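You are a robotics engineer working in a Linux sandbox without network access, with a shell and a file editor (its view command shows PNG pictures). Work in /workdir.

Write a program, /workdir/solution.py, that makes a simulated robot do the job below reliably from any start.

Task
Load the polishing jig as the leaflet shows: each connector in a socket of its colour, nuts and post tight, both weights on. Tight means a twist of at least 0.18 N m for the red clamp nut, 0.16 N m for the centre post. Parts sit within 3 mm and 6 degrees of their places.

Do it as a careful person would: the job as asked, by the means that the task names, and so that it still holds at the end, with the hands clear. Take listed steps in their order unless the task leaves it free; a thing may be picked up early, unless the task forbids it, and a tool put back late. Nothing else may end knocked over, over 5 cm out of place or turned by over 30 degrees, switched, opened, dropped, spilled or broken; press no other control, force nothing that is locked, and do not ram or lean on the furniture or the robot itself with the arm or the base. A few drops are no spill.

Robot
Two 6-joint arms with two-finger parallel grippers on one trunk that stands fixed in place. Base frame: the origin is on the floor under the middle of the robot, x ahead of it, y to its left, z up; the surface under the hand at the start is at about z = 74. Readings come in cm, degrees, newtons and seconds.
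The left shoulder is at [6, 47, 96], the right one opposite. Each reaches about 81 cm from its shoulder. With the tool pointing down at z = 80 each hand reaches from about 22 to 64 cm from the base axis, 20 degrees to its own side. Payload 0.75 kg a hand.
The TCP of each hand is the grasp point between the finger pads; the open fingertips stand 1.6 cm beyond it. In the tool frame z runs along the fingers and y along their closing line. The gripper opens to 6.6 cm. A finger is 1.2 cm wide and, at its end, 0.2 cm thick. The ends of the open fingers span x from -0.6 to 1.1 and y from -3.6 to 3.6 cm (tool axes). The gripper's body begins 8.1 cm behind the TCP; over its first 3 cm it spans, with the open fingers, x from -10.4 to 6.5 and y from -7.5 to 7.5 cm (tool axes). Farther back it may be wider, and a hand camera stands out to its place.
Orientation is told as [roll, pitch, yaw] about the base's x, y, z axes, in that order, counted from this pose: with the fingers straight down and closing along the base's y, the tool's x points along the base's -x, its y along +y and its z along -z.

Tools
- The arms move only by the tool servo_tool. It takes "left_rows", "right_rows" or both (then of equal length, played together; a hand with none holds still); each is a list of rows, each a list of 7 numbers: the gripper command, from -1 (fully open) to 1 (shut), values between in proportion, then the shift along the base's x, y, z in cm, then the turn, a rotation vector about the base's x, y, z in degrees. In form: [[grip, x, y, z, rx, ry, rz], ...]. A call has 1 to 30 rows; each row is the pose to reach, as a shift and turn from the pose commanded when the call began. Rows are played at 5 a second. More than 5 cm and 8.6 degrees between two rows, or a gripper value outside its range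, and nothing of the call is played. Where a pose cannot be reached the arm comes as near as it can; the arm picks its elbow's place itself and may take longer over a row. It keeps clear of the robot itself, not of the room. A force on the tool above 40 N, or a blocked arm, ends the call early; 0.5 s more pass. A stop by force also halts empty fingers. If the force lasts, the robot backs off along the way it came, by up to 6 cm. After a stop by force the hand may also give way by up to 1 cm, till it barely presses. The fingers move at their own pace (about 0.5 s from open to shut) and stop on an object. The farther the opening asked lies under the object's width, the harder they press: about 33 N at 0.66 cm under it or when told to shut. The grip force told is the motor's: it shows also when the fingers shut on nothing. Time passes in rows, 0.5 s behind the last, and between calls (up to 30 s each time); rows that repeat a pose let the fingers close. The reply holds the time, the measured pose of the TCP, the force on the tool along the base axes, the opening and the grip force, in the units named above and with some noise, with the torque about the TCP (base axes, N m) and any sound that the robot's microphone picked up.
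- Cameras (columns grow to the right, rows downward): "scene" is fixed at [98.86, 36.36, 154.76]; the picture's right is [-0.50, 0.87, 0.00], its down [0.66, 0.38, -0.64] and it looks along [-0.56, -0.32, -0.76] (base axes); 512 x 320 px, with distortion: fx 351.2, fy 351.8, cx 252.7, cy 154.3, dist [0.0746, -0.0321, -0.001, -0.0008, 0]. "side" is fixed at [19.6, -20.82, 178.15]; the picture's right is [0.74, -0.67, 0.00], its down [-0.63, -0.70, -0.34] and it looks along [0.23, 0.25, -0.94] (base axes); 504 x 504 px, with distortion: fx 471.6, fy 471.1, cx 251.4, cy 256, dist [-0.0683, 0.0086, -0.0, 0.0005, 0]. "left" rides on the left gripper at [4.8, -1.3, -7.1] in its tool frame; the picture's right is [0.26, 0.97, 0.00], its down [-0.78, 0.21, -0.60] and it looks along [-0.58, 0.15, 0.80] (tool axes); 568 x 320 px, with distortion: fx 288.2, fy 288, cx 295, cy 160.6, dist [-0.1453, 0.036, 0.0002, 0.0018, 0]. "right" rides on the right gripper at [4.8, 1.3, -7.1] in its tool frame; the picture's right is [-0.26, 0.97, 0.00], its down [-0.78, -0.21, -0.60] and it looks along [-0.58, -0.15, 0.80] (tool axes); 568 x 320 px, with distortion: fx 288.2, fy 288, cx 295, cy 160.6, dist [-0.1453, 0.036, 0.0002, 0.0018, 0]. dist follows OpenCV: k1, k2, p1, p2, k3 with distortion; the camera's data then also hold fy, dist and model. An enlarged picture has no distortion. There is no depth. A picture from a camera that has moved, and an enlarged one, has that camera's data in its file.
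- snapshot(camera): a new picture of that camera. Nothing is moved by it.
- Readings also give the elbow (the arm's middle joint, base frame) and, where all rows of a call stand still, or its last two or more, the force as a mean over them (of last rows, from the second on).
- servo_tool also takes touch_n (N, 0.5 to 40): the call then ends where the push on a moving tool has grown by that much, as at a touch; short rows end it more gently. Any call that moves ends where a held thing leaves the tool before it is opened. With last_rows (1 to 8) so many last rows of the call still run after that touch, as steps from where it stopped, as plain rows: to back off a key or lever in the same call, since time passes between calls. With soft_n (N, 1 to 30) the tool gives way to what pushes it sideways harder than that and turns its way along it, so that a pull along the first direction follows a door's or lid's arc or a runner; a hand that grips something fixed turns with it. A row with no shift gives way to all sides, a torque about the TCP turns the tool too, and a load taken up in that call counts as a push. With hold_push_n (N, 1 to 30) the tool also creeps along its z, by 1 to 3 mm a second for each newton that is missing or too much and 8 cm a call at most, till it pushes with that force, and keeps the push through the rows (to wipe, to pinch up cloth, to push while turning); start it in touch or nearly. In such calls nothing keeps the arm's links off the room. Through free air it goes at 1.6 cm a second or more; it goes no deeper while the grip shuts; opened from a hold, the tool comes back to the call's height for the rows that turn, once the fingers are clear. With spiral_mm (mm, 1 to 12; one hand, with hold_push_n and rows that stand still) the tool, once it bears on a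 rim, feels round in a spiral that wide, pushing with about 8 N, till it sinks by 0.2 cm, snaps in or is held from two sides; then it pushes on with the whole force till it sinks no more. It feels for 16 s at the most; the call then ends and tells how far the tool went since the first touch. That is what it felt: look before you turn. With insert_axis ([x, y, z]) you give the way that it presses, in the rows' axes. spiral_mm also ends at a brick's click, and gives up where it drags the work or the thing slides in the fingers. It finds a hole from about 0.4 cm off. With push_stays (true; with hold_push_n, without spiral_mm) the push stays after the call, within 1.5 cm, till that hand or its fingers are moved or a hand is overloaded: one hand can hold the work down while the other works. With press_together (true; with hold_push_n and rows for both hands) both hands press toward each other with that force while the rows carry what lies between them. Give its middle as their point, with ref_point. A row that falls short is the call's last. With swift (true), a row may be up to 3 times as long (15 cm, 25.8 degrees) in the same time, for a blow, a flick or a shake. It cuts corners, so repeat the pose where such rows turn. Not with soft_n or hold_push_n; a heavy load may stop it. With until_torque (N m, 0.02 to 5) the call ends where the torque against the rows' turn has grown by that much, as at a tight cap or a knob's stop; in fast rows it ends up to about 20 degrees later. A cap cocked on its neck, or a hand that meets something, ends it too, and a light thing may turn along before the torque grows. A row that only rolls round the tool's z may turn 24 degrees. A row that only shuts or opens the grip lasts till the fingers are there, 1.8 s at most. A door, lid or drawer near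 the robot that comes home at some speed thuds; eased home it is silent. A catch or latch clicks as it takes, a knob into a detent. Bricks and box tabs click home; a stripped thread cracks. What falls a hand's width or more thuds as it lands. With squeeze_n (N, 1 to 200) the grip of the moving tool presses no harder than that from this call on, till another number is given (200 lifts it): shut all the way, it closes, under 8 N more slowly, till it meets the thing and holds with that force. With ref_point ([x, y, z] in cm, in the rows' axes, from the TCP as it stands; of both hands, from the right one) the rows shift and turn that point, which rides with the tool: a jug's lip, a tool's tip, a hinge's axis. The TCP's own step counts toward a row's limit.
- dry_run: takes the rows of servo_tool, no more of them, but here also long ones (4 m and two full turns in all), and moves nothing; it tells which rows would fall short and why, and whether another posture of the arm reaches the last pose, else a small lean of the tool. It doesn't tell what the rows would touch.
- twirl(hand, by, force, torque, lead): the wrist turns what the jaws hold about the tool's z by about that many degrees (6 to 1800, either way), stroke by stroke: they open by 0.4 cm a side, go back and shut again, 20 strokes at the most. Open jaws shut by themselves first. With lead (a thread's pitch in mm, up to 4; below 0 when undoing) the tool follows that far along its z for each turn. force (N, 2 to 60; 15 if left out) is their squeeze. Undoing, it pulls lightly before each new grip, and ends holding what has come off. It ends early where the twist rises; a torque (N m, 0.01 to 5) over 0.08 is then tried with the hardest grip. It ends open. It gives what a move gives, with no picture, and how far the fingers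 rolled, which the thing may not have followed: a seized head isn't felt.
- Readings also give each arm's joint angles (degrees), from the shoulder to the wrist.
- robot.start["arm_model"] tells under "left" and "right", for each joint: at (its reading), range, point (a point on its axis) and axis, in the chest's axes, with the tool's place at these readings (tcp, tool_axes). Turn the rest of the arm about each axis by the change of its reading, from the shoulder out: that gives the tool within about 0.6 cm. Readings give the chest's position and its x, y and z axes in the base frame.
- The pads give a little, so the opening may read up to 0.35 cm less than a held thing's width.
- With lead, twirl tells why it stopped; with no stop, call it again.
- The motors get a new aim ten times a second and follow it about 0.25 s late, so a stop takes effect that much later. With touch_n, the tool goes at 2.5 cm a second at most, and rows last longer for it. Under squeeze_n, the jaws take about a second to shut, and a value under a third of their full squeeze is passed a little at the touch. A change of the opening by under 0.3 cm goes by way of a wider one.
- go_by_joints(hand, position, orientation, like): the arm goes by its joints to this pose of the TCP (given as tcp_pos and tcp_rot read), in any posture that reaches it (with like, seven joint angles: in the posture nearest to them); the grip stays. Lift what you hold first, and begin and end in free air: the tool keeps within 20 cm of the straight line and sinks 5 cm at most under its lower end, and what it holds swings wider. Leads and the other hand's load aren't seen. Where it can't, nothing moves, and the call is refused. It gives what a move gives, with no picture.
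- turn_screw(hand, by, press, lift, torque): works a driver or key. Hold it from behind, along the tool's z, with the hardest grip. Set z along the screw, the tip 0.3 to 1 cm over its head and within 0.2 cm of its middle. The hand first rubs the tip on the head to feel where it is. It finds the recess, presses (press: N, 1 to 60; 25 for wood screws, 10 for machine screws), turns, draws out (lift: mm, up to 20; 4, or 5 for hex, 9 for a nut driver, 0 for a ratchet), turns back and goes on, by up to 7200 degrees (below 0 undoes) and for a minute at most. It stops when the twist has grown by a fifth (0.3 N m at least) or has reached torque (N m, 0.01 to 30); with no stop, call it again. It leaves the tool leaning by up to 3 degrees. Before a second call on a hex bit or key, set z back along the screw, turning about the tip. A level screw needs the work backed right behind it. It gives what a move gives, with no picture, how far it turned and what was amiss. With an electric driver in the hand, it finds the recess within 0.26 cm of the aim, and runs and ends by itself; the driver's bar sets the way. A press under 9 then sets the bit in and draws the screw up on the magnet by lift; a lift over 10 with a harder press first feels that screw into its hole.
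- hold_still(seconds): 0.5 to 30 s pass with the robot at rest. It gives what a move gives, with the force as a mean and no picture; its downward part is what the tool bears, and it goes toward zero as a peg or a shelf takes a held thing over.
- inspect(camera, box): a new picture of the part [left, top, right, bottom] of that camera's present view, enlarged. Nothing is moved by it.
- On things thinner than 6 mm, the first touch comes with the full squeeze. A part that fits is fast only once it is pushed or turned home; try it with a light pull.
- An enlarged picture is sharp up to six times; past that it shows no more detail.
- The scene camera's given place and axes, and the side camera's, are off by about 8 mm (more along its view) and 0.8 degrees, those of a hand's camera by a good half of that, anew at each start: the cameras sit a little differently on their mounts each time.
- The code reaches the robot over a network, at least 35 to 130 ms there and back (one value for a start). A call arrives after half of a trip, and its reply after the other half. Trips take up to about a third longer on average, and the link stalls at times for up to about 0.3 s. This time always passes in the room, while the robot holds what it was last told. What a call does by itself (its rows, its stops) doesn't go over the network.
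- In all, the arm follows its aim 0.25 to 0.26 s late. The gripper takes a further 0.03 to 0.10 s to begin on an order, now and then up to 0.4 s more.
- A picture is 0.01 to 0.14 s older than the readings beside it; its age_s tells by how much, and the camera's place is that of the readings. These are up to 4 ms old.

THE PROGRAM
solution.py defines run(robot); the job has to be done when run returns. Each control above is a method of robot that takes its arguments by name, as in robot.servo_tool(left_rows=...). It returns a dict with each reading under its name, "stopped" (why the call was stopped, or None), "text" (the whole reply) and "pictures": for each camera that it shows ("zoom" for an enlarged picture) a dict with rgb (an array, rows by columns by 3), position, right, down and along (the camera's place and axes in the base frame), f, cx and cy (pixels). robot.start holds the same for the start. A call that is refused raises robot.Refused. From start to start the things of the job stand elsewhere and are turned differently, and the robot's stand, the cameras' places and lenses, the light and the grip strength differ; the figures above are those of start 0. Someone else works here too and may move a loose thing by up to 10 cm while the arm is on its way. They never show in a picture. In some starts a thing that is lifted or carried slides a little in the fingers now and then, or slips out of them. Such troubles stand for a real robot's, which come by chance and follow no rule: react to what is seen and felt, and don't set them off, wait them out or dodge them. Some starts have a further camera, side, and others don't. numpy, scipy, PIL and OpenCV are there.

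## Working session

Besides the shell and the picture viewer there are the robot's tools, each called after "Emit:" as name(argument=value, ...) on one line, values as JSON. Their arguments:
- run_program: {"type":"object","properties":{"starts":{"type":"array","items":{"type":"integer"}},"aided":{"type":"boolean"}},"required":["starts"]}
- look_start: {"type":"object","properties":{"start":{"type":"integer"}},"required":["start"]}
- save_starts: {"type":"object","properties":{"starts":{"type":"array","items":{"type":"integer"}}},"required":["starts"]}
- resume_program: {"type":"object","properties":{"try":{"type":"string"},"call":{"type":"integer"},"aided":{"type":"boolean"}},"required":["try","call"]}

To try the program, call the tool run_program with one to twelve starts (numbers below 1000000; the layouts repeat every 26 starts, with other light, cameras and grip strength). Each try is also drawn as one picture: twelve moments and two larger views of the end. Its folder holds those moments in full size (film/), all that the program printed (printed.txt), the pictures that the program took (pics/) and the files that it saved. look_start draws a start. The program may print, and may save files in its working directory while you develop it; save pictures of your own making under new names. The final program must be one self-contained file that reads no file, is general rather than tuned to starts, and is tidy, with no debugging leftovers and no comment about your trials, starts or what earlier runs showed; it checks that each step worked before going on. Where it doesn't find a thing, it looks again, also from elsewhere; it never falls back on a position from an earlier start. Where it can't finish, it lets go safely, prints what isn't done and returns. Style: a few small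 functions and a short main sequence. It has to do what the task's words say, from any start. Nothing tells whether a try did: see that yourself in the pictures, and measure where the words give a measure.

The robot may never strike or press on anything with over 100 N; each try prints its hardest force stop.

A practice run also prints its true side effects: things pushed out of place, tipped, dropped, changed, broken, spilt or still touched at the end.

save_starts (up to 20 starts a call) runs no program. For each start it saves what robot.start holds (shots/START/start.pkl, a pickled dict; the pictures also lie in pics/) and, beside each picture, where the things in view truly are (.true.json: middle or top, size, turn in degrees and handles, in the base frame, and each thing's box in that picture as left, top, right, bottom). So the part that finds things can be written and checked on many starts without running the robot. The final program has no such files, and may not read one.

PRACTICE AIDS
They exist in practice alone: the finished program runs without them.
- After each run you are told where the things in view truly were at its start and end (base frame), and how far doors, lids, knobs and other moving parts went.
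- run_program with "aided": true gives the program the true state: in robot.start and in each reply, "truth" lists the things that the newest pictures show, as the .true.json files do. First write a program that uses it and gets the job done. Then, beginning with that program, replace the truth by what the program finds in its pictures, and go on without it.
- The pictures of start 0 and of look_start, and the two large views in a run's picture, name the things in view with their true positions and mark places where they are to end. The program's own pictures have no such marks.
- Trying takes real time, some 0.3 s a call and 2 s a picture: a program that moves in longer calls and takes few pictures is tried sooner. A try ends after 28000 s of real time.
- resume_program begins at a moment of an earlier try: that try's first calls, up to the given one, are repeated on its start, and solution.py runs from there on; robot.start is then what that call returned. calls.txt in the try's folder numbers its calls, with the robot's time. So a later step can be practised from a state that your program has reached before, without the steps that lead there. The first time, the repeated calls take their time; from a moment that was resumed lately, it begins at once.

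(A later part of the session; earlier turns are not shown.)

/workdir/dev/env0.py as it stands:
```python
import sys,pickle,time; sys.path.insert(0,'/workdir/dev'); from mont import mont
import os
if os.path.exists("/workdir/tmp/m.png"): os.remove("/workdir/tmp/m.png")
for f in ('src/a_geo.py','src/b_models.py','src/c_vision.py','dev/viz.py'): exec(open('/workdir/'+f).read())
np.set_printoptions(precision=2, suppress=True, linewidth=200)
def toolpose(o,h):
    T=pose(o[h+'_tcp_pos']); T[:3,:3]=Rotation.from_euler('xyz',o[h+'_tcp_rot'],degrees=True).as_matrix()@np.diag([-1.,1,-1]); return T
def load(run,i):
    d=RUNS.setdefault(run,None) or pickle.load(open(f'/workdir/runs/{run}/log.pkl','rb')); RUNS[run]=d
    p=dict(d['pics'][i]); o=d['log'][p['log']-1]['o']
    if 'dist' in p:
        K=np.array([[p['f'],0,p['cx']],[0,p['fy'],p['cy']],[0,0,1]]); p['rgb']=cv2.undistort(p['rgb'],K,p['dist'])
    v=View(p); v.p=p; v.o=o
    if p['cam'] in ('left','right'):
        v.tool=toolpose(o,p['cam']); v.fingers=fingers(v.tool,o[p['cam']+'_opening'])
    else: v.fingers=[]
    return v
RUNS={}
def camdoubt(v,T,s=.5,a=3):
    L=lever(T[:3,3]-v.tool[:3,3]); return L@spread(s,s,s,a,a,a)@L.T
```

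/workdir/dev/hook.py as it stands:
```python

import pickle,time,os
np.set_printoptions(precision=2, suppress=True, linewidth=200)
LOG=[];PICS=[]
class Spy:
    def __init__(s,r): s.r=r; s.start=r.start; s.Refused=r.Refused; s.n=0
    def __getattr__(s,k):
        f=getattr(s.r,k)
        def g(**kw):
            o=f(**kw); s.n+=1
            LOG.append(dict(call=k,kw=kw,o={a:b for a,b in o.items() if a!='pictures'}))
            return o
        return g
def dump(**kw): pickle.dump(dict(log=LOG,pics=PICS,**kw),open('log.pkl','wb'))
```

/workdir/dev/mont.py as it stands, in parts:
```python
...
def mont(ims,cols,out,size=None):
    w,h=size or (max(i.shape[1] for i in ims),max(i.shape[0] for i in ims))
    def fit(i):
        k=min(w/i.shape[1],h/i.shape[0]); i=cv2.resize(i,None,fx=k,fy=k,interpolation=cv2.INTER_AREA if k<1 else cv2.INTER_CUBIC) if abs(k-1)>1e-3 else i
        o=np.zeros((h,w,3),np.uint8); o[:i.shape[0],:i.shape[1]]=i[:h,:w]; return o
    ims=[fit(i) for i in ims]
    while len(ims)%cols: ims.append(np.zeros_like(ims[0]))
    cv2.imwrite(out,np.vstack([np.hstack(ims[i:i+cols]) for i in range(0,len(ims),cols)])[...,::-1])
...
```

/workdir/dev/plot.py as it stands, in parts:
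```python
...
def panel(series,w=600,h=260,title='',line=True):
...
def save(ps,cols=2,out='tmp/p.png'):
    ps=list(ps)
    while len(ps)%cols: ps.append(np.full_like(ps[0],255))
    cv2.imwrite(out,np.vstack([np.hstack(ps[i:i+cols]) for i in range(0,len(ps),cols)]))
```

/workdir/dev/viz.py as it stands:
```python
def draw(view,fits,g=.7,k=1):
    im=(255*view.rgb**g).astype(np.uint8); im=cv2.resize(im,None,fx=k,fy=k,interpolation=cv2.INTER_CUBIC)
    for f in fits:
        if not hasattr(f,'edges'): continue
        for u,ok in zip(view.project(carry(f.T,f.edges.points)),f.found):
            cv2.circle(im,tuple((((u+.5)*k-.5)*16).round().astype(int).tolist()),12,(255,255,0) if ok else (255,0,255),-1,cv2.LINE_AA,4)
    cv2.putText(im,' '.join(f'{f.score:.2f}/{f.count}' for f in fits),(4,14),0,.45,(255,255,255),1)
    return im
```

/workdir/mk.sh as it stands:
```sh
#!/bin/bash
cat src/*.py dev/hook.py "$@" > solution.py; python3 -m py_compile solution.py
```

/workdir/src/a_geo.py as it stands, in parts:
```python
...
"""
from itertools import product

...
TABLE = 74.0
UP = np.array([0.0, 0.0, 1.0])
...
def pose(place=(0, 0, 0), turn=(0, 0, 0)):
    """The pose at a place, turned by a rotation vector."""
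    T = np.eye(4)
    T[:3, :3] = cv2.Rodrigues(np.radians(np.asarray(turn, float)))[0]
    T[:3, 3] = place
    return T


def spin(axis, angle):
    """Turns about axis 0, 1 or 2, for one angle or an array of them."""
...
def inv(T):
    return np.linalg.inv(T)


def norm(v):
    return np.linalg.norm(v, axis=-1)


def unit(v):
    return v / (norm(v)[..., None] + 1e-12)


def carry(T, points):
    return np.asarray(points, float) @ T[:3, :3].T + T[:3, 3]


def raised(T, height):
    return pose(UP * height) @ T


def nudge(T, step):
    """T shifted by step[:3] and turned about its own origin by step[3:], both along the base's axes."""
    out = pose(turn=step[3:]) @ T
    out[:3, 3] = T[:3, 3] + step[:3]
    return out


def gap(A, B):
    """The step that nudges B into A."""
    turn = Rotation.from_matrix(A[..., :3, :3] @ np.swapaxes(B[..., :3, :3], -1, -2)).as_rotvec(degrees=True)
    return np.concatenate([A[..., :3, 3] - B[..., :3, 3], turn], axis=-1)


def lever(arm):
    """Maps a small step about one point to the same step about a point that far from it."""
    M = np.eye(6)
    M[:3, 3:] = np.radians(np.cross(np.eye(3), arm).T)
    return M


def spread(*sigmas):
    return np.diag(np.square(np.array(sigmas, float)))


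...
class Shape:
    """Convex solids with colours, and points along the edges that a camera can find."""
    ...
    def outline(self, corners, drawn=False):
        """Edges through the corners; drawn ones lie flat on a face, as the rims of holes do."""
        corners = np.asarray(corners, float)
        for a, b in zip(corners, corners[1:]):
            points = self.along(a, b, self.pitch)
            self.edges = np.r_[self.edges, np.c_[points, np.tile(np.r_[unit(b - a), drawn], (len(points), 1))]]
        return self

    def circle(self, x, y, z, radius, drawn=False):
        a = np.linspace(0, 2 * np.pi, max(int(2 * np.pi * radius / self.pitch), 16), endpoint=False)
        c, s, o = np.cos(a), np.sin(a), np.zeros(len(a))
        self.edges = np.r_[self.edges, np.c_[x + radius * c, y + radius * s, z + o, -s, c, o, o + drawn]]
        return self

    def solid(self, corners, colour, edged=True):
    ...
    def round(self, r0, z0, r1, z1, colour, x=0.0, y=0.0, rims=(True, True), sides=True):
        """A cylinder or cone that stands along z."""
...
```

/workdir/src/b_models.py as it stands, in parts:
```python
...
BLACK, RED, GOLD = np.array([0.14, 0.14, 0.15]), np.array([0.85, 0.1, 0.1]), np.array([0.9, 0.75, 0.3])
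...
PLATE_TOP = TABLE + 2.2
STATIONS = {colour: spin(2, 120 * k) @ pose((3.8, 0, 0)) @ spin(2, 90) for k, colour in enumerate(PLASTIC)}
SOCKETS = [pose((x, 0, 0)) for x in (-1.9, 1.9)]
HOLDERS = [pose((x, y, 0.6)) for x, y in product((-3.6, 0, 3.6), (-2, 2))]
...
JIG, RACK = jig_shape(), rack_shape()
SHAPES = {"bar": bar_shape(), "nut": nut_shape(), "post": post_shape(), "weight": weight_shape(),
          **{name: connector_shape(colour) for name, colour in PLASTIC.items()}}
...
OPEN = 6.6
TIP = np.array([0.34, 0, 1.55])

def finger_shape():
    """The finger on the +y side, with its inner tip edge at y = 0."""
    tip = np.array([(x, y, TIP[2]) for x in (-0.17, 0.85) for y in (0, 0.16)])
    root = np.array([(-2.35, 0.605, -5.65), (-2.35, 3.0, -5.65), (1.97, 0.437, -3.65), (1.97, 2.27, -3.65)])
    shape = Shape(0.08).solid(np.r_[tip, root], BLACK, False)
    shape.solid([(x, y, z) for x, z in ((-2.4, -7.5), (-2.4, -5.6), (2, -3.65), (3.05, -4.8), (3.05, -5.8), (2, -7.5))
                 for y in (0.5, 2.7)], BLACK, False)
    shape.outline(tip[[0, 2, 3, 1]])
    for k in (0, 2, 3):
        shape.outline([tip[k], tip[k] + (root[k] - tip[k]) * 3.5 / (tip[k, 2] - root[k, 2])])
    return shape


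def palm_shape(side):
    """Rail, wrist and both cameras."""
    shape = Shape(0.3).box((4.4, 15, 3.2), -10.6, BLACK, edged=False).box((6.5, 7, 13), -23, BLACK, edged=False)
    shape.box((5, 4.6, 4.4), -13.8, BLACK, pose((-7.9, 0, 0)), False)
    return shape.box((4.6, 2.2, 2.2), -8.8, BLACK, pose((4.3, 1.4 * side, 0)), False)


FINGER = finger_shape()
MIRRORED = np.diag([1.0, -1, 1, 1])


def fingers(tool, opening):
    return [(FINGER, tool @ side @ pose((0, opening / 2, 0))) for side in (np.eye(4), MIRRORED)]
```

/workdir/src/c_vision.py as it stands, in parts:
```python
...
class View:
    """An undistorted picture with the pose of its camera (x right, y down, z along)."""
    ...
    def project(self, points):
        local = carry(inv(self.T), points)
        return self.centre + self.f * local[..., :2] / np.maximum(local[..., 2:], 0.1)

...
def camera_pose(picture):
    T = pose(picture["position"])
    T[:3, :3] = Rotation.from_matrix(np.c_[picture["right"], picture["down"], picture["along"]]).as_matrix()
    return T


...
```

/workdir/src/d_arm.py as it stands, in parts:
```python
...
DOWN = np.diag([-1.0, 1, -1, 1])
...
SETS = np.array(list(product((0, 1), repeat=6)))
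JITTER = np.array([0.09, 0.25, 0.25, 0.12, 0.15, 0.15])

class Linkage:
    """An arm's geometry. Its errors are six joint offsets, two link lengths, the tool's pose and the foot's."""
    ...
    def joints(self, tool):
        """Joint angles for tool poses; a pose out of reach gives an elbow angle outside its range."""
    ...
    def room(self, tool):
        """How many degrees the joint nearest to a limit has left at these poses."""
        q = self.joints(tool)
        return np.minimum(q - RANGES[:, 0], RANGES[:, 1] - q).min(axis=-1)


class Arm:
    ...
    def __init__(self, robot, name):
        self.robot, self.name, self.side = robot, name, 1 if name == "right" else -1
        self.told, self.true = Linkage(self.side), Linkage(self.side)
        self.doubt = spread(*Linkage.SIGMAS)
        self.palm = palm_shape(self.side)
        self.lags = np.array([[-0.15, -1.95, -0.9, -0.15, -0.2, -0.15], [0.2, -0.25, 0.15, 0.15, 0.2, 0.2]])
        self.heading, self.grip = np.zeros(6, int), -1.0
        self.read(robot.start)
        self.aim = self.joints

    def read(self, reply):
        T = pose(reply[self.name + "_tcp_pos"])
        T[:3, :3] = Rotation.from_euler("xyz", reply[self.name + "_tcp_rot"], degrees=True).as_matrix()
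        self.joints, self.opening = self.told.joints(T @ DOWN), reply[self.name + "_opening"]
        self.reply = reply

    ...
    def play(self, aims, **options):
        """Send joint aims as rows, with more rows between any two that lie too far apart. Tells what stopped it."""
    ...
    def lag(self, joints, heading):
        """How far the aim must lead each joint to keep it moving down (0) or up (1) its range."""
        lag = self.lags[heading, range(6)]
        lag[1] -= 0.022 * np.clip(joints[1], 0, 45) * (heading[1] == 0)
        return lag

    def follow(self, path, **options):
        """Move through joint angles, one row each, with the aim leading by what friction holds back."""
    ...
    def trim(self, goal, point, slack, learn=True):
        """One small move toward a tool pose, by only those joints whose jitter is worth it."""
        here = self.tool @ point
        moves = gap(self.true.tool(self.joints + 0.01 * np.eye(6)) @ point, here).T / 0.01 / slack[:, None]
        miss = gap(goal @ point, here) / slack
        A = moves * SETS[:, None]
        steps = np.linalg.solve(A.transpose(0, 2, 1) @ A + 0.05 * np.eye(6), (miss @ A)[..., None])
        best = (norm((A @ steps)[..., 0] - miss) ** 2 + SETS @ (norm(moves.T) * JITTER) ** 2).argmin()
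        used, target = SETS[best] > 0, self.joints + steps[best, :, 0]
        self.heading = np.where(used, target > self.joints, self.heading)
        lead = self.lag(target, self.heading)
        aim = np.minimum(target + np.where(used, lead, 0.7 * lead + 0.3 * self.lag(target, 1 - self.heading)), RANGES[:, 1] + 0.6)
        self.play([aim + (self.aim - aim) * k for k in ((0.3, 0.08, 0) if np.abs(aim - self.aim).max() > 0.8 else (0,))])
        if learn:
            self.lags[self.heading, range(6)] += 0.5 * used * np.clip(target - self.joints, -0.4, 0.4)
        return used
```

Emit:
run_program(starts=[0,4], aided=true)

```text
start 0: the program ran to its end; ended at 137 s after 161 calls; force stops 0; side effects: none; picture: runs/013_start0/film.png
truly, at the start (base frame, cm): blue stub connector middle [44.1, 27.7, 76.9], turned -92.0 degrees; blue stub connector middle [48.0, 24.0, 76.9], turned -92.0 degrees; clamp bar middle [26.8, 18.7, 74.4], turned -125.0 degrees; beige stub connector middle [44.0, 24.1, 76.9], turned -92.0 degrees; beige stub connector middle [48.2, 31.2, 76.9], turned -92.0 degrees; clamp bar middle [62.1, 34.4, 74.4], turned -115.0 degrees; teal stub connector middle [44.2, 31.3, 76.9], turned -92.0 degrees; teal stub connector middle [48.1, 27.6, 76.9], turned -92.0 degrees; clamp bar middle [59.2, 19.3, 74.4], turned 163.0 degrees; ring weight middle [61.5, -21.2, 74.7], turned -85.0 degrees; ring weight middle [53.3, -37.1, 74.7], turned 66.0 degrees; red clamp nut middle [61.9, -4.7, 75.4], turned 28.0 degrees; red clamp nut middle [43.1, -34.7, 75.4], turned -76.0 degrees; red clamp nut middle [55.7, -9.3, 75.4], turned -154.0 degrees; centre post middle [34.7, -21.3, 79.8], turned -75.0 degrees; connector rack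 middle [46.1, 27.7, 74.7], turned -92.0 degrees
truly, at the end (base frame, cm): blue stub connector middle [44.1, 27.7, 76.9], turned -92.0 degrees; blue stub connector middle [48.0, 24.0, 76.9], turned -92.0 degrees; clamp bar middle [26.8, 18.7, 74.4], turned -125.0 degrees; beige stub connector middle [44.0, 24.1, 76.9], turned -92.0 degrees; beige stub connector middle [48.2, 31.2, 76.9], turned -92.0 degrees; clamp bar middle [62.1, 34.4, 74.4], turned -115.0 degrees; teal stub connector middle [44.2, 31.3, 76.9], turned -92.0 degrees; teal stub connector middle [48.1, 27.6, 76.9], turned -92.0 degrees; clamp bar middle [59.2, 19.3, 74.4], turned 163.0 degrees; ring weight middle [61.5, -21.2, 74.7], turned -85.0 degrees; ring weight middle [53.3, -37.1, 74.7], turned 66.0 degrees; red clamp nut middle [61.9, -4.7, 75.4], turned 28.0 degrees; red clamp nut middle [43.1, -34.7, 75.4], turned -76.0 degrees; red clamp nut middle [55.7, -9.3, 75.4], turned -154.0 degrees; centre post middle [34.7, -21.3, 79.8], turned -75.0 degrees; jig plate middle [51.0, 2.0, 77.5], turned -90.0 degrees
[ 41.24  40.98  69.28   6.74  35.12 -11.06]

start 4: the program ran to its end; ended at 135 s after 161 calls; force stops 0; side effects: none; picture: runs/013_start4/film.png
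truly, at the start (base frame, cm): blue stub connector middle [49.1, 13.4, 76.9], turned -103.0 degrees; blue stub connector middle [52.1, 8.9, 76.9], turned -103.0 degrees; clamp bar middle [34.5, 11.4, 74.4], turned -7.0 degrees; beige stub connector middle [48.3, 9.9, 76.9], turned -103.0 degrees; beige stub connector middle [53.8, 16.0, 76.9], turned -103.0 degrees; clamp bar middle [32.3, 4.9, 74.4], turned 34.0 degrees; teal stub connector middle [49.9, 16.9, 76.9], turned -103.0 degrees; teal stub connector middle [53.0, 12.4, 76.9], turned -103.0 degrees; clamp bar middle [35.9, -5.2, 74.4], turned 10.0 degrees; ring weight middle [36.3, -20.0, 74.7], turned -43.0 degrees; ring weight middle [68.3, -37.0, 74.7], turned -120.0 degrees; red clamp nut middle [38.2, 4.6, 75.4], turned 99.0 degrees; red clamp nut middle [52.3, -42.6, 75.4], turned -64.0 degrees; red clamp nut middle [36.5, -27.8, 75.4], turned -67.0 degrees; centre post middle [60.2, -19.5, 79.8], turned -50.0 degrees; jig plate middle [51.0, -8.0, 77.5], turned -90.0 degrees
truly, at the end (base frame, cm): blue stub connector middle [49.1, 13.4, 76.9], turned -103.0 degrees; blue stub connector middle [52.1, 8.9, 76.9], turned -103.0 degrees; clamp bar middle [34.5, 11.4, 74.4], turned -7.0 degrees; beige stub connector middle [48.3, 9.9, 76.9], turned -103.0 degrees; beige stub connector middle [53.8, 16.0, 76.9], turned -103.0 degrees; clamp bar middle [32.3, 4.9, 74.4], turned 34.0 degrees; teal stub connector middle [49.9, 16.9, 76.9], turned -103.0 degrees; teal stub connector middle [53.0, 12.4, 76.9], turned -103.0 degrees; clamp bar middle [35.9, -5.2, 74.4], turned 10.0 degrees; ring weight middle [36.3, -20.0, 74.7], turned -43.0 degrees; ring weight middle [68.3, -37.0, 74.7], turned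 -120.0 degrees; red clamp nut middle [38.2, 4.6, 75.4], turned 99.0 degrees; red clamp nut middle [52.3, -42.6, 75.4], turned -64.0 degrees; red clamp nut middle [36.5, -27.8, 75.4], turned -67.0 degrees; centre post middle [60.2, -19.5, 79.8], turned -50.0 degrees; jig plate middle [51.0, -8.0, 77.5], turned -90.0 degrees
[ 41.24  40.98  69.28   6.74  35.12 -11.06]
```

```bash
cd /workdir; cat > tmp/a.py <<'E'
exec(open('dev/env0.py').read()); exec(open('src/d_arm.py').read()); from plot import *
P=[]
for run in ('013_start0','013_start4'):
    R=pickle.load(open(f'runs/{run}/log.pkl','rb'))['rec']
    print(np.array([r['q']-r['c'] for r in R[:8]]))
    for i in range(8,158,50):
        r=R[i-1:i+50]; j=r[1]['tag']; q=np.array([x['q'] for x in r]); c=np.array([x['c'] for x in r])
        P.append(panel([q[:,k]-c[0,k] for k in range(6)]+[c[:,j]-c[0,j]],w=500,h=400,title=f'ramp joint {j+1}: q1 blue q2 red q3 green q4 orange q5 purple q6 teal'))
save(P,3)
E
python3 tmp/a.py
```

```text
[[-0.2   0.61  0.58  0.16  0.3  -0.1 ]
 [-0.18  0.65  0.46  0.13  0.37 -0.06]
 [-0.17  0.64  0.5   0.16  0.25 -0.08]
 [-0.16  0.62  0.48  0.14  0.28 -0.05]
 [-0.15  0.65  0.4   0.12  0.33 -0.03]
 [-0.14  0.7   0.32  0.11  0.37 -0.  ]
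 [-0.14  0.67  0.41  0.15  0.21 -0.04]
 [-0.13  0.69  0.39  0.14  0.2  -0.02]]
[[-0.11  0.17  0.93 -0.14  0.25  0.14]
 [-0.11  0.2   0.88 -0.15  0.28  0.14]
 [-0.11  0.21  0.85 -0.16  0.29  0.16]
 [-0.1   0.25  0.77 -0.17  0.32  0.18]
 [-0.09  0.27  0.75 -0.18  0.33  0.2 ]
 [-0.08  0.22  0.87 -0.15  0.16  0.17]
 [-0.08  0.22  0.87 -0.15  0.16  0.17]
 [-0.08  0.26  0.82 -0.15  0.17  0.18]]
```

View /workdir/tmp/p.png

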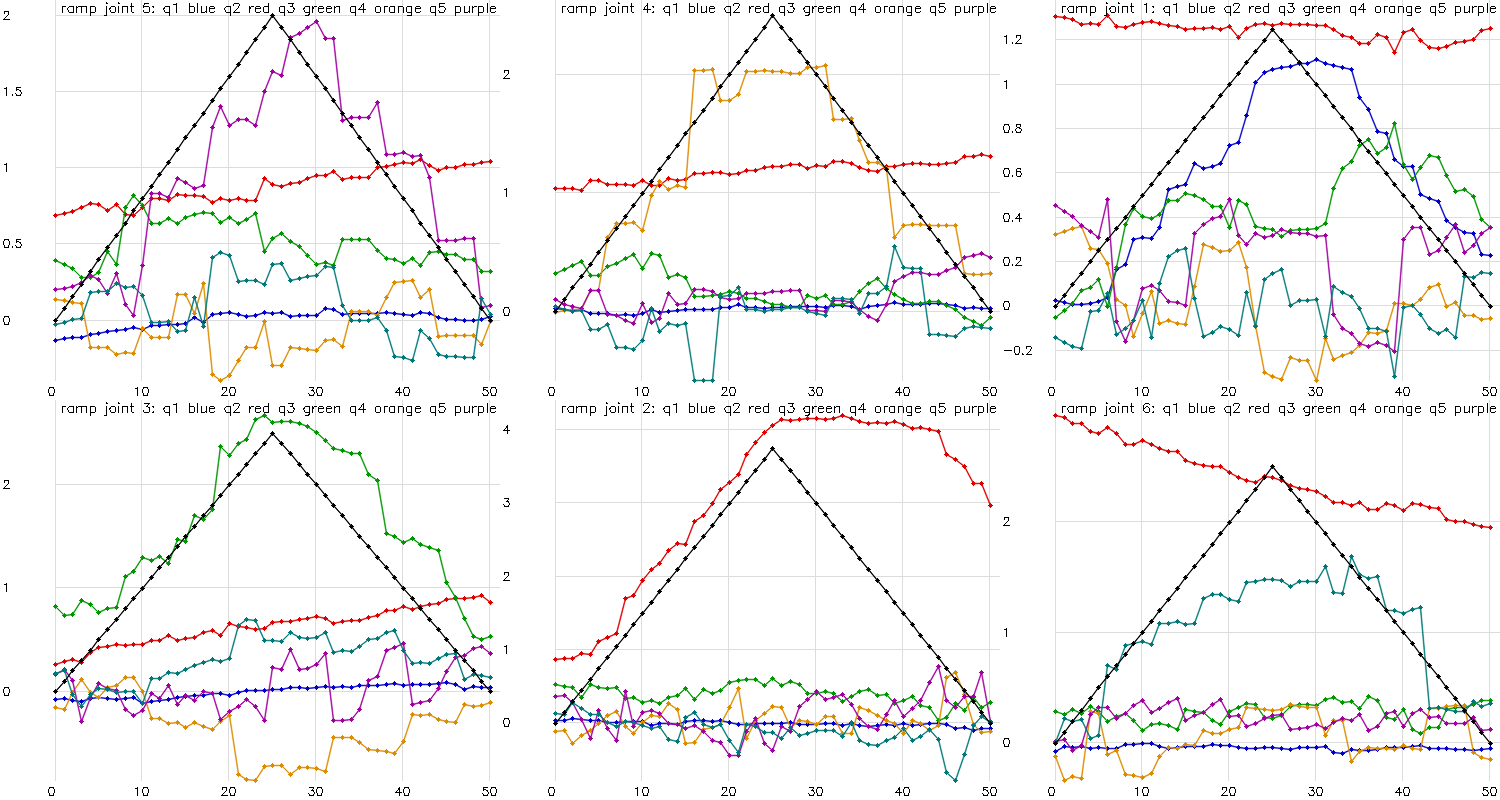

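```bash
cd /workdir; cat > tmp/a.py <<'E'
exec(open('dev/env0.py').read()); exec(open('src/d_arm.py').read()); from plot import *
P=[];K=Linkage(1)
for run in ('013_start0','013_start4'):
    R=pickle.load(open(f'runs/{run}/log.pkl','rb'))['rec']
    print(np.std([r['q']-np.delete(r['qr'],2) for r in R],0),np.mean([r['q']-np.delete(r['qr'],2) for r in R],0))
    for i in range(8,158,50):
        r=R[i-1:i+50]; j=r[1]['tag']; q=np.array([np.delete(x['qr'],2) for x in r]); c=np.array([x['c'] for x in r])
        P.append(panel([q[:,k]-c[0,k] for k in range(6)]+[c[:,j]-c[0,j]],w=500,h=330,title=f'ramp joint {j+1}: q1 blue q2 red q3 green q4 orange q5 purple q6 teal'))
save(P,3)
E
python3 tmp/a.py
```

```text
[0.03 0.04 0.07 0.07 0.06 0.09] [-0.01 -0.    0.01  0.04 -0.05  0.01]
[0.03 0.05 0.07 0.07 0.06 0.09] [-0.   -0.    0.02  0.02 -0.06  0.04]
```

```bash
cd /workdir; python3 - <<'E'
s=open('src/b_models.py').read()
i=s.index('def finger_shape'); j=s.index('def palm_shape')
s=s[:i]+'''@cache
def jaws(opening):
    """Both fingers at an opening, which is best rounded to a tenth of a millimetre."""
    tip = np.array([(x, y, TIP[2]) for x in (-0.17, 0.85) for y in (0, 0.16)])
    root = np.array([(-2.35, 0.605, -5.65), (-2.35, 3.0, -5.65), (1.97, 0.437, -3.65), (1.97, 2.27, -3.65)])
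    slide = np.array([(x, y, z) for y in (0.5, 2.7)
                      for x, z in ((-2.4, -7.5), (-2.4, -5.6), (2, -3.65), (3.05, -4.8), (3.05, -5.8), (2, -7.5))])
    shape = Shape(0.08)
    for side in (-1, 1):
        ends, starts, carriage = ((part + (0, opening / 2, 0)) * (1, side, 1) for part in (tip, root, slide))
        shape.solid(np.r_[ends, starts], BLACK, False).solid(carriage, BLACK, False).outline(ends[[0, 2, 3, 1]])
        for k in (0, 2, 3):
            shape.outline([ends[k], ends[k] + (starts[k] - ends[k]) * 3.5 / (ends[k, 2] - starts[k, 2])])
    return shape


'''+s[j:s.index('\n\nFINGER = ')]
open('src/b_models.py','w').write(s)
s=open('src/a_geo.py').read()
s=s.replace('from itertools','from functools import cache\nfrom itertools')
open('src/a_geo.py','w').write(s)
s=open('dev/env0.py').read()
s=s.replace("v.fingers=fingers(v.tool,o[p['cam']+'_opening'])","v.fingers=[(jaws(round(o[p['cam']+'_opening'],2)),v.tool)]")
open('dev/env0.py','w').write(s)

s=open('src/d_arm.py').read()
s=s.replace("[[-0.15, -1.95, -0.9, -0.15, -0.2, -0.15], [0.2, -0.25, 0.15, 0.15, 0.2, 0.2]]","[[-0.13, -1.95, -0.9, -0.1, -0.27, -0.15], [0.15, -0.25, -0.1, 0.1, -0.03, 0.15]]")
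s=s.replace("0.7 * lead + 0.3 * self.lag(target, 1 - self.heading)","(lead + self.lag(target, 1 - self.heading)) / 2")
s=s.replace("self.lags[self.heading, range(6)] += 0.5 * used * np.clip(target - self.joints, -0.4, 0.4)","self.lags[self.heading, range(6)] += LEARNING * used * np.clip(target - self.joints, -0.4, 0.4)")
s=s.replace("JITTER = np.array([0.09, 0.25, 0.25, 0.12, 0.15, 0.15])","JITTER = np.array([0.07, 0.17, 0.17, 0.03, 0.03, 0.03])\nLEARNING = np.array([0.2, 0.5, 0.3, 0.05, 0.1, 0.05])")
open('src/d_arm.py','w').write(s)
E
cat > src/e_eye.py <<'E'


# ---------------------------------------------------------------- looking

class Thing:
    """Something on the bench: its kind, its shape, and its pose as last seen."""

    def __init__(self, kind, shape, T):
        self.kind, self.shape, self.T = kind, shape, T


class Camera:
    """Takes enlarged pictures of whatever lies around given points."""

    def __init__(self, robot, name):
        self.robot, self.name = robot, name
        first = robot.start["pictures"][name]
        self.lens = np.array([[first["f"], 0, first["cx"]], [0, first.get("fy", first["f"]), first["cy"]], [0, 0, 1]])
        self.dist, self.size = np.array(first.get("dist", np.zeros(5)), float), np.array(first["rgb"].shape[1::-1])
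        self.T = camera_pose(first)

    def pixels(self, points, T):
        local = carry(inv(T), points)
        flat = np.clip(local[:, :2] / np.maximum(local[:, 2:], 0.5), -1.3, 1.3)
        return cv2.projectPoints(np.insert(flat, 2, 1, axis=1), np.zeros(3), np.zeros(3), self.lens, self.dist)[0][:, 0]

    def shows(self, points, T):
        """The share of the points that a picture from the camera pose T would hold."""
        pixels = self.pixels(points, T)
        return ((pixels > 8) & (pixels < self.size - 8)).all(axis=1).mean()

    def take(self, T, points=None, margin=0.0):
        """The reply to a picture of the points, with a margin in cm, or of everything."""
        low, high = np.zeros(2), self.size
        if points is not None:
            pixels = self.pixels(points, T)
            border = margin * self.lens[0, 0] / norm(points.mean(axis=0) - T[:3, 3])
            low = np.clip(pixels.min(axis=0) - border, 0, self.size - 40)
            high = np.clip(pixels.max(axis=0) + border, low + 40, self.size)
        return self.robot.inspect(camera=self.name, box=[int(n) for n in (*low, *high)])


class Hand(Arm):
    """An arm with its camera, which teaches it its own errors."""

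    def __init__(self, robot, name):
        super().__init__(robot, name)
        self.camera = Camera(robot, name)
        self.mount = inv(self.tool) @ self.camera.T
        self.held, self.hold = None, np.eye(4)

    def view(self, points=None, margin=0.0):
        reply = self.camera.take(self.tool @ self.mount, points, margin)
        if self.name + "_tcp_pos" in reply:
            self.read(reply)
        return View(reply["pictures"]["zoom"], self.tool @ self.mount)

    def own(self):
        """The fingers and their load, as bodies that may hide things."""
        load = [(self.held.shape, self.tool @ self.hold)] if self.held else []
        return [(jaws(round(self.opening, 2)), self.tool)] + load

    def find_mount(self):
        """Where the camera truly sits, from how it sees the open fingers."""
        shape, tool = jaws(round(self.opening, 2)), self.tool
        view = self.view(carry(tool, shape.edges[:, :3]), 1.5)
        swing = lever(tool[:3, 3] - view.T[:3, 3])
        fit = find(view, shape, self.tool, swing @ spread(0.5, 0.5, 0.5, 0.5, 0.5, 0.5) @ swing.T)
        if fit.score > 0.8:
            self.mount = inv(fit.T) @ view.T
        return fit.score > 0.8

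    def slopes(self, T):
        """How a thing at T seems to shift for a unit of each of the linkage's errors."""
        moved = np.array([Linkage(self.side, self.true.errors + e).tool(self.joints) for e in 0.01 * np.eye(20)])
        return -lever(T[:3, 3] - self.tool[:3, 3]) @ gap(moved, self.tool).T / 0.01

    def sight(self, thing, doubt, others=(), learn=False):
        """Fit a thing, whose pose has that doubt, to a new picture."""
        H = self.slopes(thing.T)
        doubt = doubt + H @ self.doubt @ H.T + spread(0.03, 0.03, 0.03, 0.1, 0.1, 0.1)
        view = self.view(carry(thing.T, thing.shape.edges[:, :3]), 0.5 + 2.5 * np.sqrt(doubt.diagonal()[:3].max()))
        fit = find(view, thing.shape, thing.T, doubt, self.own() + [(t.shape, t.T) for t in others if t is not thing])
        if learn and fit.score > 0.65 and fit.count > 150:
            gain = self.doubt @ H.T @ inv(doubt)
            self.true = Linkage(self.side, self.true.errors + gain @ gap(fit.T, thing.T))
            self.doubt = self.doubt - gain @ (doubt - fit.doubt) @ gain.T
        return fit
E
cat >> dev/hook.py <<'E'
_find=find
def find(view,shape,guess,doubt,others=()):
    t=time.process_time(); f=_find(view,shape,guess,doubt,others)
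    im=(255*view.rgb**.8).astype(np.uint8)
    if hasattr(f,'edges'):
        for u,ok in zip(view.project(carry(f.T,f.edges.points)),f.found):
            cv2.circle(im,tuple((u*16).round().astype(int).tolist()),10,(255,255,0) if ok else (255,0,255),-1,cv2.LINE_AA,4)
    cv2.putText(im,f'{len(PICS)} c{len(LOG)} {f.score:.2f}/{f.count}',(4,14),0,.5,(255,255,255),1)
    PICS.append(dict(jpg=cv2.imencode('.jpg',im)[1],raw=cv2.imencode('.png',(view.rgb*255).round().astype(np.uint8))[1],T=view.T,f=view.f,centre=view.centre,guess=guess,doubt=doubt,fit=f.T,score=f.score,count=f.count,log=len(LOG),cpu=time.process_time()-t))
    return f
def snap(view):
    im=(255*view.rgb**.8).astype(np.uint8); cv2.putText(im,f'{len(PICS)} c{len(LOG)}',(4,14),0,.5,(255,255,255),1)
    PICS.append(dict(jpg=cv2.imencode('.jpg',im)[1],log=len(LOG)))
E
cat > dev/show.py <<'E'
import sys,pickle,cv2,numpy as np; sys.path.insert(0,'/workdir/dev'); from mont import mont
d=pickle.load(open(f'/workdir/runs/{sys.argv[1]}/log.pkl','rb')); P=d['pics']; idx=eval(sys.argv[2]) if len(sys.argv)>2 else range(len(P))
cols=int(sys.argv[3]) if len(sys.argv)>3 else 4; w=min(568,1500//cols)
mont([cv2.imdecode(P[i]['jpg'],1) for i in idx if i<len(P)],cols,'/workdir/tmp/m.png',(w,int(w*.7)))
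E
cat > dev/x0.py <<'E'
REC=[]
def run(robot):
    try: run1(Spy(robot))
    finally: dump(rec=REC)
def leaned(P,hd,th,depth=1.1):
    T=pose(P)@spin(2,hd)@spin(1,-th)@DOWN; return T@pose((-.34,0,-depth))
def ease(n): x=np.linspace(0,1,n+1)[1:]; return x*x*(3-2*x)
def goto(a,T,**k):
    q=a.true.joints(T); assert a.true.room(T)>0,q
    n=int(np.abs(q-a.joints).max()/4)+3; return a.follow(a.joints+np.outer(ease(n),q-a.joints),**k)
def line(a,T,speed=1.,**k):
    T0=a.tool; g=gap(T,T0); n=int(max(norm(g[:3])/speed,norm(g[3:])/4))+2; assert a.true.room(T)>0
    return a.follow(a.true.joints(np.array([nudge(T0,g*s) for s in ease(n)])),**k)
SL=np.array([.05,.05,.15,1.2,1.2,1.5])
def settle(a,T,point=np.eye(4),slack=SL,tries=6,ok=1.6):
    for k in range(tries):
        e=gap(a.tool@point,T@point)
        if norm(e/slack)<ok: break
        a.trim(T,point,slack)
    e=gap(a.tool@point,T@point); print('  settle',k,e); return e
def grip(a,w,**k):
    a.grip=float(np.clip(1-2*w/OPEN,-1,1)); a.play([a.aim]*3,**k)
def heading(a,P): return np.degrees(np.arctan2(P[1]+47*a.side,P[0]-6))
def lookpose(a,P,hd,th,far):
    T=spin(2,hd)@spin(1,-th)@DOWN; C=T@a.mount; T[:3,3]=P-C[:3,2]*far-C[:3,3]; return T
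def calibrate(a,jig):
    print('mount',a.find_mount(),a.mount[:3,3])
    P=jig.T[:3,3]; h0=heading(a,P)
    for dh,th,far,roll in ((0,0,24,0),(-40,15,24,0),(-35,10,18,0),(0,10,18,-30),(0,10,18,30),(35,10,18,0),(40,15,24,0),(0,20,20,0)):
        T=lookpose(a,P,h0+dh,th,far)@spin(2,roll)
        T=raised(T,max(0,84.5-T[2,3]))
        while a.true.room(T)<1: T=pose(-unit(np.r_[P[:2]-[6,-47*a.side],0]))@T
        goto(a,T); f=a.sight(jig,np.zeros((6,6)),learn=True); print('cal',f'{f.score:.2f}',gap(f.T,jig.T))
def truth(robot,name): return [t for t in robot.start['truth'] if name in t['name']]
def outside(robot,cam,P,half):
    c=Camera(robot,cam); r=c.take(c.T,np.array([P],float),half); snap(View(r['pictures']['zoom']))
def hands(robot):
    A=[Hand(robot,h) for h in ('left','right')]
    for a in A: a.swing(a.told.joints(pose((36,-44*a.side,100))@DOWN))
    return A
def look_held(a):
    t=a.held; t.T=a.tool@a.hold
    v=a.view(carry(t.T,t.shape.edges[:,:3]),.8); t.T=a.tool@a.hold
    f=find(v,t.shape,t.T,spread(.15,.15,.15,4,4,8),a.own()[:1]); h=inv(a.tool)@f.T
    print('  held',f'{f.score:.2f}',gap(f.T,t.T),'sd',np.sqrt(f.doubt.diagonal()),'op',a.opening); a.hold=h; t.T=f.T
E
cat > dev/e8.py <<'E'
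def run1(robot):
    L,R=hands(robot); a=L
    jig=Thing('jig',JIG,pose((51,2,PLATE_TOP))); calibrate(a,jig)
    print(sorted(a.reply))
    rack=Thing('rack',RACK,pose((46.1,27.7,TABLE))@spin(2,-92))
    cons=[Thing(c,SHAPES[c],rack.T@h) for c,h in zip(['teal','beige','blue']*2,HOLDERS)]
    goto(a,raised(a.tool,6))
    for c,sock,hd,th,z in ((cons[2],STATIONS['blue']@SOCKETS[1],-47,32,3.3),(cons[1],STATIONS['beige']@SOCKETS[0],-47,25,2.9)):
        goto(a,leaned(c.T[:3,3]+UP*12,hd,th)@pose((0,0,-3)))
        f=a.sight(rack,spread(.3,.3,.05,.2,.2,2),cons); print('rack',f.score,gap(f.T,rack.T)); rack.T=f.T
        for k,h in zip(cons,HOLDERS):
            if k.T[1,3]>15: k.T=rack.T@h
        G=leaned(c.T[:3,3]+UP*z,hd,th); grip(a,1.8)
        goto(a,raised(G,3)); f=a.sight(c,spread(.1,.1,.1,1,1,2),cons+[rack]); print('con',f.score,gap(f.T,c.T),np.sqrt(f.doubt.diagonal())); c.T=f.T
        G=leaned(c.T[:3,3]+UP*z,hd,th); line(a,G); settle(a,G,pose(TIP))
        f=a.sight(c,spread(.1,.1,.1,1,1,2),cons+[rack]); print('con',f.score,gap(f.T,c.T)); c.T=f.T
        T0=a.tool; grip(a,0); print('gripped',a.opening,a.reply['left_finger_force'],gap(a.tool,T0))
        a.held,a.hold=c,inv(a.tool)@c.T; look_held(a); outside(robot,'scene',c.T[:3,3]+UP*3,5)
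        line(a,raised(a.tool,6),.6); look_held(a)
        S=jig.T@sock; S=min((S,S@spin(2,180)),key=lambda S:norm(gap(S,c.T)[3:])); goal=S@inv(a.hold)
        goto(a,raised(goal,6)); look_held(a); goal=S@inv(a.hold)
        line(a,raised(goal,1.5)); settle(a,raised(goal,1.4),a.hold); snap(a.view()); outside(robot,'scene',S[:3,3]+UP*2,4)
        for h in (1.1,.8,.5,.2,-.1,-.3,-.5):
            a.trim(raised(goal,h),a.hold,SL*[1,1,.5,1,1,1],learn=h>1); print(h,gap(a.tool@a.hold,S),a.aim-a.joints,a.reply['left_ft_force'])
        look_held(a); print(gap(c.T,S)); outside(robot,'scene',S[:3,3]+UP*2,4)
        grip(a,1.8); a.held=None; line(a,raised(a.tool,8)); c.T=S
        outside(robot,'scene',S[:3,3]+UP*2,4)
        goto(a,lookpose(a,S[:3,3],hd,10,18)); f=a.sight(jig,np.zeros((6,6)),cons,learn=True); print('cal',f'{f.score:.2f}',gap(f.T,jig.T))
        f=a.sight(c,spread(.1,.1,.3,2,2,2),cons+[jig]); print('seated',f.score,gap(f.T,S))
E
./mk.sh dev/x0.py dev/e8.py
```

```text
(no output)
```

Emit:
run_program(starts=[0], aided=true)

```text
start 0: the program crashed; ended at 44 s after 25 calls; force stops 0; side effects: none; picture: runs/014_start0/film.png
truly, at the start (base frame, cm): blue stub connector middle [44.1, 27.7, 76.9], turned -92.0 degrees; blue stub connector middle [48.0, 24.0, 76.9], turned -92.0 degrees; clamp bar middle [26.8, 18.7, 74.4], turned -125.0 degrees; beige stub connector middle [44.0, 24.1, 76.9], turned -92.0 degrees; beige stub connector middle [48.2, 31.2, 76.9], turned -92.0 degrees; clamp bar middle [62.1, 34.4, 74.4], turned -115.0 degrees; teal stub connector middle [44.2, 31.3, 76.9], turned -92.0 degrees; teal stub connector middle [48.1, 27.6, 76.9], turned -92.0 degrees; clamp bar middle [59.2, 19.3, 74.4], turned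 163.0 degrees; ring weight middle [61.5, -21.2, 74.7], turned -85.0 degrees; ring weight middle [53.3, -37.1, 74.7], turned 66.0 degrees; red clamp nut middle [61.9, -4.7, 75.4], turned 28.0 degrees; red clamp nut middle [43.1, -34.7, 75.4], turned -76.0 degrees; red clamp nut middle [55.7, -9.3, 75.4], turned -154.0 degrees; centre post middle [34.7, -21.3, 79.8], turned -75.0 degrees; connector rack middle [46.1, 27.7, 74.7], turned -92.0 degrees
truly, at the end (base frame, cm): blue stub connector middle [44.1, 27.7, 76.9], turned -92.0 degrees; blue stub connector middle [48.0, 24.0, 76.9], turned -92.0 degrees; clamp bar middle [26.8, 18.7, 74.4], turned -125.0 degrees; beige stub connector middle [44.0, 24.1, 76.9], turned -92.0 degrees; beige stub connector middle [48.2, 31.2, 76.9], turned -92.0 degrees; clamp bar middle [62.1, 34.4, 74.4], turned -115.0 degrees; teal stub connector middle [44.2, 31.3, 76.9], turned -92.0 degrees; teal stub connector middle [48.1, 27.6, 76.9], turned -92.0 degrees; clamp bar middle [59.2, 19.3, 74.4], turned 163.0 degrees; ring weight middle [61.5, -21.2, 74.7], turned -85.0 degrees; ring weight middle [53.3, -37.1, 74.7], turned 66.0 degrees; red clamp nut middle [61.9, -4.7, 75.4], turned 28.0 degrees; red clamp nut middle [43.1, -34.7, 75.4], turned -76.0 degrees; red clamp nut middle [55.7, -9.3, 75.4], turned -154.0 degrees; centre post middle [34.7, -21.3, 79.8], turned -75.0 degrees; connector rack middle [46.1, 27.7, 74.7], turned -92.0 degrees
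mount True [ 5.02 -1.08 -7.19]
cal 0.89 [ 0.37 -0.94  0.76 -1.43 -2.55  0.44]
cal 0.91 [ 0.03  0.06 -0.1   0.14 -0.23 -0.03]
cal 0.93 [ 0.01 -0.05 -0.02 -0.06 -0.03 -0.05]
cal 0.90 [ 0.1  -0.09  0.06 -0.1  -0.22 -0.13]
cal 0.91 [-0.   -0.08  0.01 -0.03  0.04  0.05]
cal 0.92 [ 0.02 -0.06  0.04  0.09 -0.03 -0.09]
cal 0.88 [ 0.01 -0.04  0.04  0.05  0.02 -0.01]
cal 0.89 [-0.02  0.08 -0.    0.08 -0.08  0.09]
['chest axes', 'chest position', "left joints allow a turn about the tool's z of", 'left_elbow', 'left_finger_force', 'left_ft_force', 'left_joint angles', 'left_opening', 'left_tcp_pos', 'left_tcp_rot', 'left_torque', 'pictures', 'right_elbow', 'right_finger_force', 'right_ft_force', 'right_joint angles', 'right_opening', 'right_tcp_pos', 'right_tcp_rot', 'right_torque', 'stopped', 'text', 'time_s', 'truth']
rack 0.9668508287292817 [-0.03  0.05 -0.07  0.25  0.12  0.35]
con 0.7702702702702703 [ 0.01 -0.09  0.03 -0.06 -0.18  0.08] [0.01 0.01 0.01 0.12 0.13 0.35]
Traceback (most recent call last):
  File "solution.py", line 706, in run
    try: run1(Spy(robot))
         ~~~~^^^^^^^^^^^^
  File "solution.py", line 763, in run1
    G=leaned(c.T[:3,3]+UP*z,hd,th); line(a,G); settle(a,G,pose(TIP))
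                                    ~~~~^^^^^
  File "solution.py", line 715, in line
    T0=a.tool; g=gap(T,T0); n=int(max(norm(g[:3])/speed,norm(g[3:])/4))+2; assert a.true.room(T)>0
                                                                                  ^^^^^^^^^^^^^^^^
AssertionError
```

```bash
cd /workdir; cat > tmp/a.py <<'E'
exec(open('dev/env0.py').read()); exec(open('src/d_arm.py').read())
K=Linkage(-1)
def leaned(P,hd,th,depth=1.1):
    T=pose(P)@spin(2,hd)@spin(1,-th)@DOWN; return T@pose((-.34,0,-depth))
for P in ((44.1,27.7,78),(44,24.1,77.5),(54.8,3.9,80),(50.7,6.2,80)):
  for th in (15,25,32):
    print(P,th,[(hd,K.joints(leaned(P,hd,th))[[1,4]].round().tolist()) for hd in (-80,-65,-47,-20,0)])
print([carry(STATIONS[c]@s,(0,0,0)) for c in STATIONS for s in SOCKETS])
E
python3 tmp/a.py; python3 dev/show.py 014_start0 '[0,1,3,8,9,10]' 3
```

```text
(44.1, 27.7, 78) 15 [(-80, [27.0, 38.0]), (-65, [26.0, 33.0]), (-47, [25.0, 29.0]), (-20, [24.0, 27.0]), (0, [25.0, 30.0])]
(44.1, 27.7, 78) 25 [(-80, [27.0, 36.0]), (-65, [24.0, 27.0]), (-47, [23.0, 17.0]), (-20, [22.0, 11.0]), (0, [23.0, 20.0])]
(44.1, 27.7, 78) 32 [(-80, [27.0, 37.0]), (-65, [25.0, 26.0]), (-47, [22.0, 14.0]), (-20, [21.0, 5.0]), (0, [23.0, 19.0])]
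(44, 24.1, 77.5) 15 [(-80, [30.0, 38.0]), (-65, [28.0, 33.0]), (-47, [27.0, 29.0]), (-20, [27.0, 28.0]), (0, [28.0, 32.0])]
(44, 24.1, 77.5) 25 [(-80, [29.0, 34.0]), (-65, [27.0, 25.0]), (-47, [25.0, 16.0]), (-20, [25.0, 14.0]), (0, [26.0, 23.0])]
(44, 24.1, 77.5) 32 [(-80, [29.0, 34.0]), (-65, [27.0, 24.0]), (-47, [25.0, 11.0]), (-20, [24.0, 8.0]), (0, [26.0, 22.0])]
(54.8, 3.9, 80) 15 [(-80, [75.0, 83.0]), (-65, [75.0, 81.0]), (-47, [68.0, 73.0]), (-20, [72.0, 78.0]), (0, [75.0, 83.0])]
(54.8, 3.9, 80) 25 [(-80, [61.0, 62.0]), (-65, [57.0, 53.0]), (-47, [55.0, 47.0]), (-20, [57.0, 52.0]), (0, [63.0, 64.0])]
(54.8, 3.9, 80) 32 [(-80, [57.0, 52.0]), (-65, [53.0, 41.0]), (-47, [51.0, 34.0]), (-20, [52.0, 40.0]), (0, [58.0, 55.0])]
(50.7, 6.2, 80) 15 [(-80, [54.0, 63.0]), (-65, [52.0, 58.0]), (-47, [51.0, 56.0]), (-20, [52.0, 58.0]), (0, [55.0, 64.0])]
(50.7, 6.2, 80) 25 [(-80, [49.0, 50.0]), (-65, [46.0, 42.0]), (-47, [45.0, 38.0]), (-20, [46.0, 42.0]), (0, [50.0, 53.0])]
(50.7, 6.2, 80) 32 [(-80, [47.0, 43.0]), (-65, [44.0, 33.0]), (-47, [42.0, 25.0]), (-20, [44.0, 32.0]), (0, [48.0, 47.0])]
[array([ 3.8, -1.9,  0. ]), array([3.8, 1.9, 0. ]), array([-0.25,  4.24,  0.  ]), array([-3.55,  2.34,  0.  ]), array([-3.55, -2.34,  0.  ]), array([-0.25, -4.24,  0.  ])]
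```

```bash
cd /workdir; sed -i "s/SOCKETS\[1\],-47,32,3.3/SOCKETS[1],-65,32,3.3/; s/SOCKETS\[0\],-47,25,2.9/SOCKETS[0],3,22,2.9/; s/    print(sorted(a.reply))//" dev/e8.py; python3 - <<'E'
s=open('/workdir/src/e_eye.py').read()
s=s.replace('''        if self.name + "_tcp_pos" in reply:
            self.read(reply)
''','''        self.read(reply)
''')
open('/workdir/src/e_eye.py','w').write(s)
E
./mk.sh dev/x0.py dev/e8.py
```

```text
(no output)
```

Emit:
run_program(starts=[0], aided=true)

```text
start 0: the program crashed; ended at 3 s after 3 calls; force stops 0; side effects: none; picture: runs/015_start0/film.png
truly, at the start (base frame, cm): blue stub connector middle [44.1, 27.7, 76.9], turned -92.0 degrees; blue stub connector middle [48.0, 24.0, 76.9], turned -92.0 degrees; clamp bar middle [26.8, 18.7, 74.4], turned -125.0 degrees; beige stub connector middle [44.0, 24.1, 76.9], turned -92.0 degrees; beige stub connector middle [48.2, 31.2, 76.9], turned -92.0 degrees; clamp bar middle [62.1, 34.4, 74.4], turned -115.0 degrees; teal stub connector middle [44.2, 31.3, 76.9], turned -92.0 degrees; teal stub connector middle [48.1, 27.6, 76.9], turned -92.0 degrees; clamp bar middle [59.2, 19.3, 74.4], turned 163.0 degrees; ring weight middle [61.5, -21.2, 74.7], turned -85.0 degrees; ring weight middle [53.3, -37.1, 74.7], turned 66.0 degrees; red clamp nut middle [61.9, -4.7, 75.4], turned 28.0 degrees; red clamp nut middle [43.1, -34.7, 75.4], turned -76.0 degrees; red clamp nut middle [55.7, -9.3, 75.4], turned -154.0 degrees; centre post middle [34.7, -21.3, 79.8], turned -75.0 degrees; connector rack middle [46.1, 27.7, 74.7], turned -92.0 degrees
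truly, at the end (base frame, cm): blue stub connector middle [44.1, 27.7, 76.9], turned -92.0 degrees; blue stub connector middle [48.0, 24.0, 76.9], turned -92.0 degrees; clamp bar middle [26.8, 18.7, 74.4], turned -125.0 degrees; beige stub connector middle [44.0, 24.1, 76.9], turned -92.0 degrees; beige stub connector middle [48.2, 31.2, 76.9], turned -92.0 degrees; clamp bar middle [62.1, 34.4, 74.4], turned -115.0 degrees; teal stub connector middle [44.2, 31.3, 76.9], turned -92.0 degrees; teal stub connector middle [48.1, 27.6, 76.9], turned -92.0 degrees; clamp bar middle [59.2, 19.3, 74.4], turned 163.0 degrees; ring weight middle [61.5, -21.2, 74.7], turned -85.0 degrees; ring weight middle [53.3, -37.1, 74.7], turned 66.0 degrees; red clamp nut middle [61.9, -4.7, 75.4], turned 28.0 degrees; red clamp nut middle [43.1, -34.7, 75.4], turned -76.0 degrees; red clamp nut middle [55.7, -9.3, 75.4], turned -154.0 degrees; centre post middle [34.7, -21.3, 79.8], turned -75.0 degrees; connector rack middle [46.1, 27.7, 74.7], turned -92.0 degrees
Traceback (most recent call last):
  File "solution.py", line 705, in run
    try: run1(Spy(robot))
         ~~~~^^^^^^^^^^^^
  File "solution.py", line 750, in run1
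    jig=Thing('jig',JIG,pose((51,2,PLATE_TOP))); calibrate(a,jig)
                                                 ~~~~~~~~~^^^^^^^
  File "solution.py", line 729, in calibrate
    print('mount',a.find_mount(),a.mount[:3,3])
                  ~~~~~~~~~~~~^^
  File "solution.py", line 653, in find_mount
    view = self.view(carry(tool, shape.edges[:, :3]), 1.5)
  File "solution.py", line 642, in view
    self.read(reply)
    ~~~~~~~~~^^^^^^^
  File "solution.py", line 524, in read
    T = pose(reply[self.name + "_tcp_pos"])
             ~~~~~^^^^^^^^^^^^^^^^^^^^^^^^
KeyError: 'left_tcp_pos'
```

```bash
cd /workdir; python3 - <<'E'
s=open('/workdir/src/e_eye.py').read()
s=s.replace('''        reply = self.camera.take(self.tool @ self.mount, points, margin)
        self.read(reply)
        return View(reply["pictures"]["zoom"], self.tool @ self.mount)''','''        picture = self.camera.take(self.tool @ self.mount, points, margin)
        self.joints = self.told.joints(camera_pose(picture) @ inv(self.told_mount))
        return View(picture, self.tool @ self.mount)''')
s=s.replace("self.mount = inv(self.tool) @ self.camera.T","self.mount = self.told_mount = inv(self.tool) @ self.camera.T")
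s=s.replace('''box=[int(n) for n in (*low, *high)])''','''box=[int(n) for n in (*low, *high)])["pictures"]["zoom"]''')
s=s.replace('The reply to a picture of the points','A picture of the points')
open('/workdir/src/e_eye.py','w').write(s)
s=open('/workdir/dev/x0.py').read()
s=s.replace("snap(View(r['pictures']['zoom']))","snap(View(r))")
open('/workdir/dev/x0.py','w').write(s)
E
./mk.sh dev/x0.py dev/e8.py; python3 -c "
import pickle; p=pickle.load(open('shots/0/start.pkl','rb'))['pictures']['left']; print({k:v for k,v in p.items() if k!='rgb'})"
```

```text
{'position': array([ 33.25,  23.8 , 114.29]), 'right': array([-0.2556,  0.9667,  0.0074]), 'down': array([0.7825, 0.2024, 0.5889]), 'along': array([ 0.5678,  0.1562, -0.8082]), 'f': 288.2, 'cx': 295.0, 'cy': 160.6, 'fy': 288.0, 'dist': array([-0.1453,  0.036 ,  0.0002,  0.0018,  0.    ]), 'model': 'radial', 'age_s': 0.037}
```

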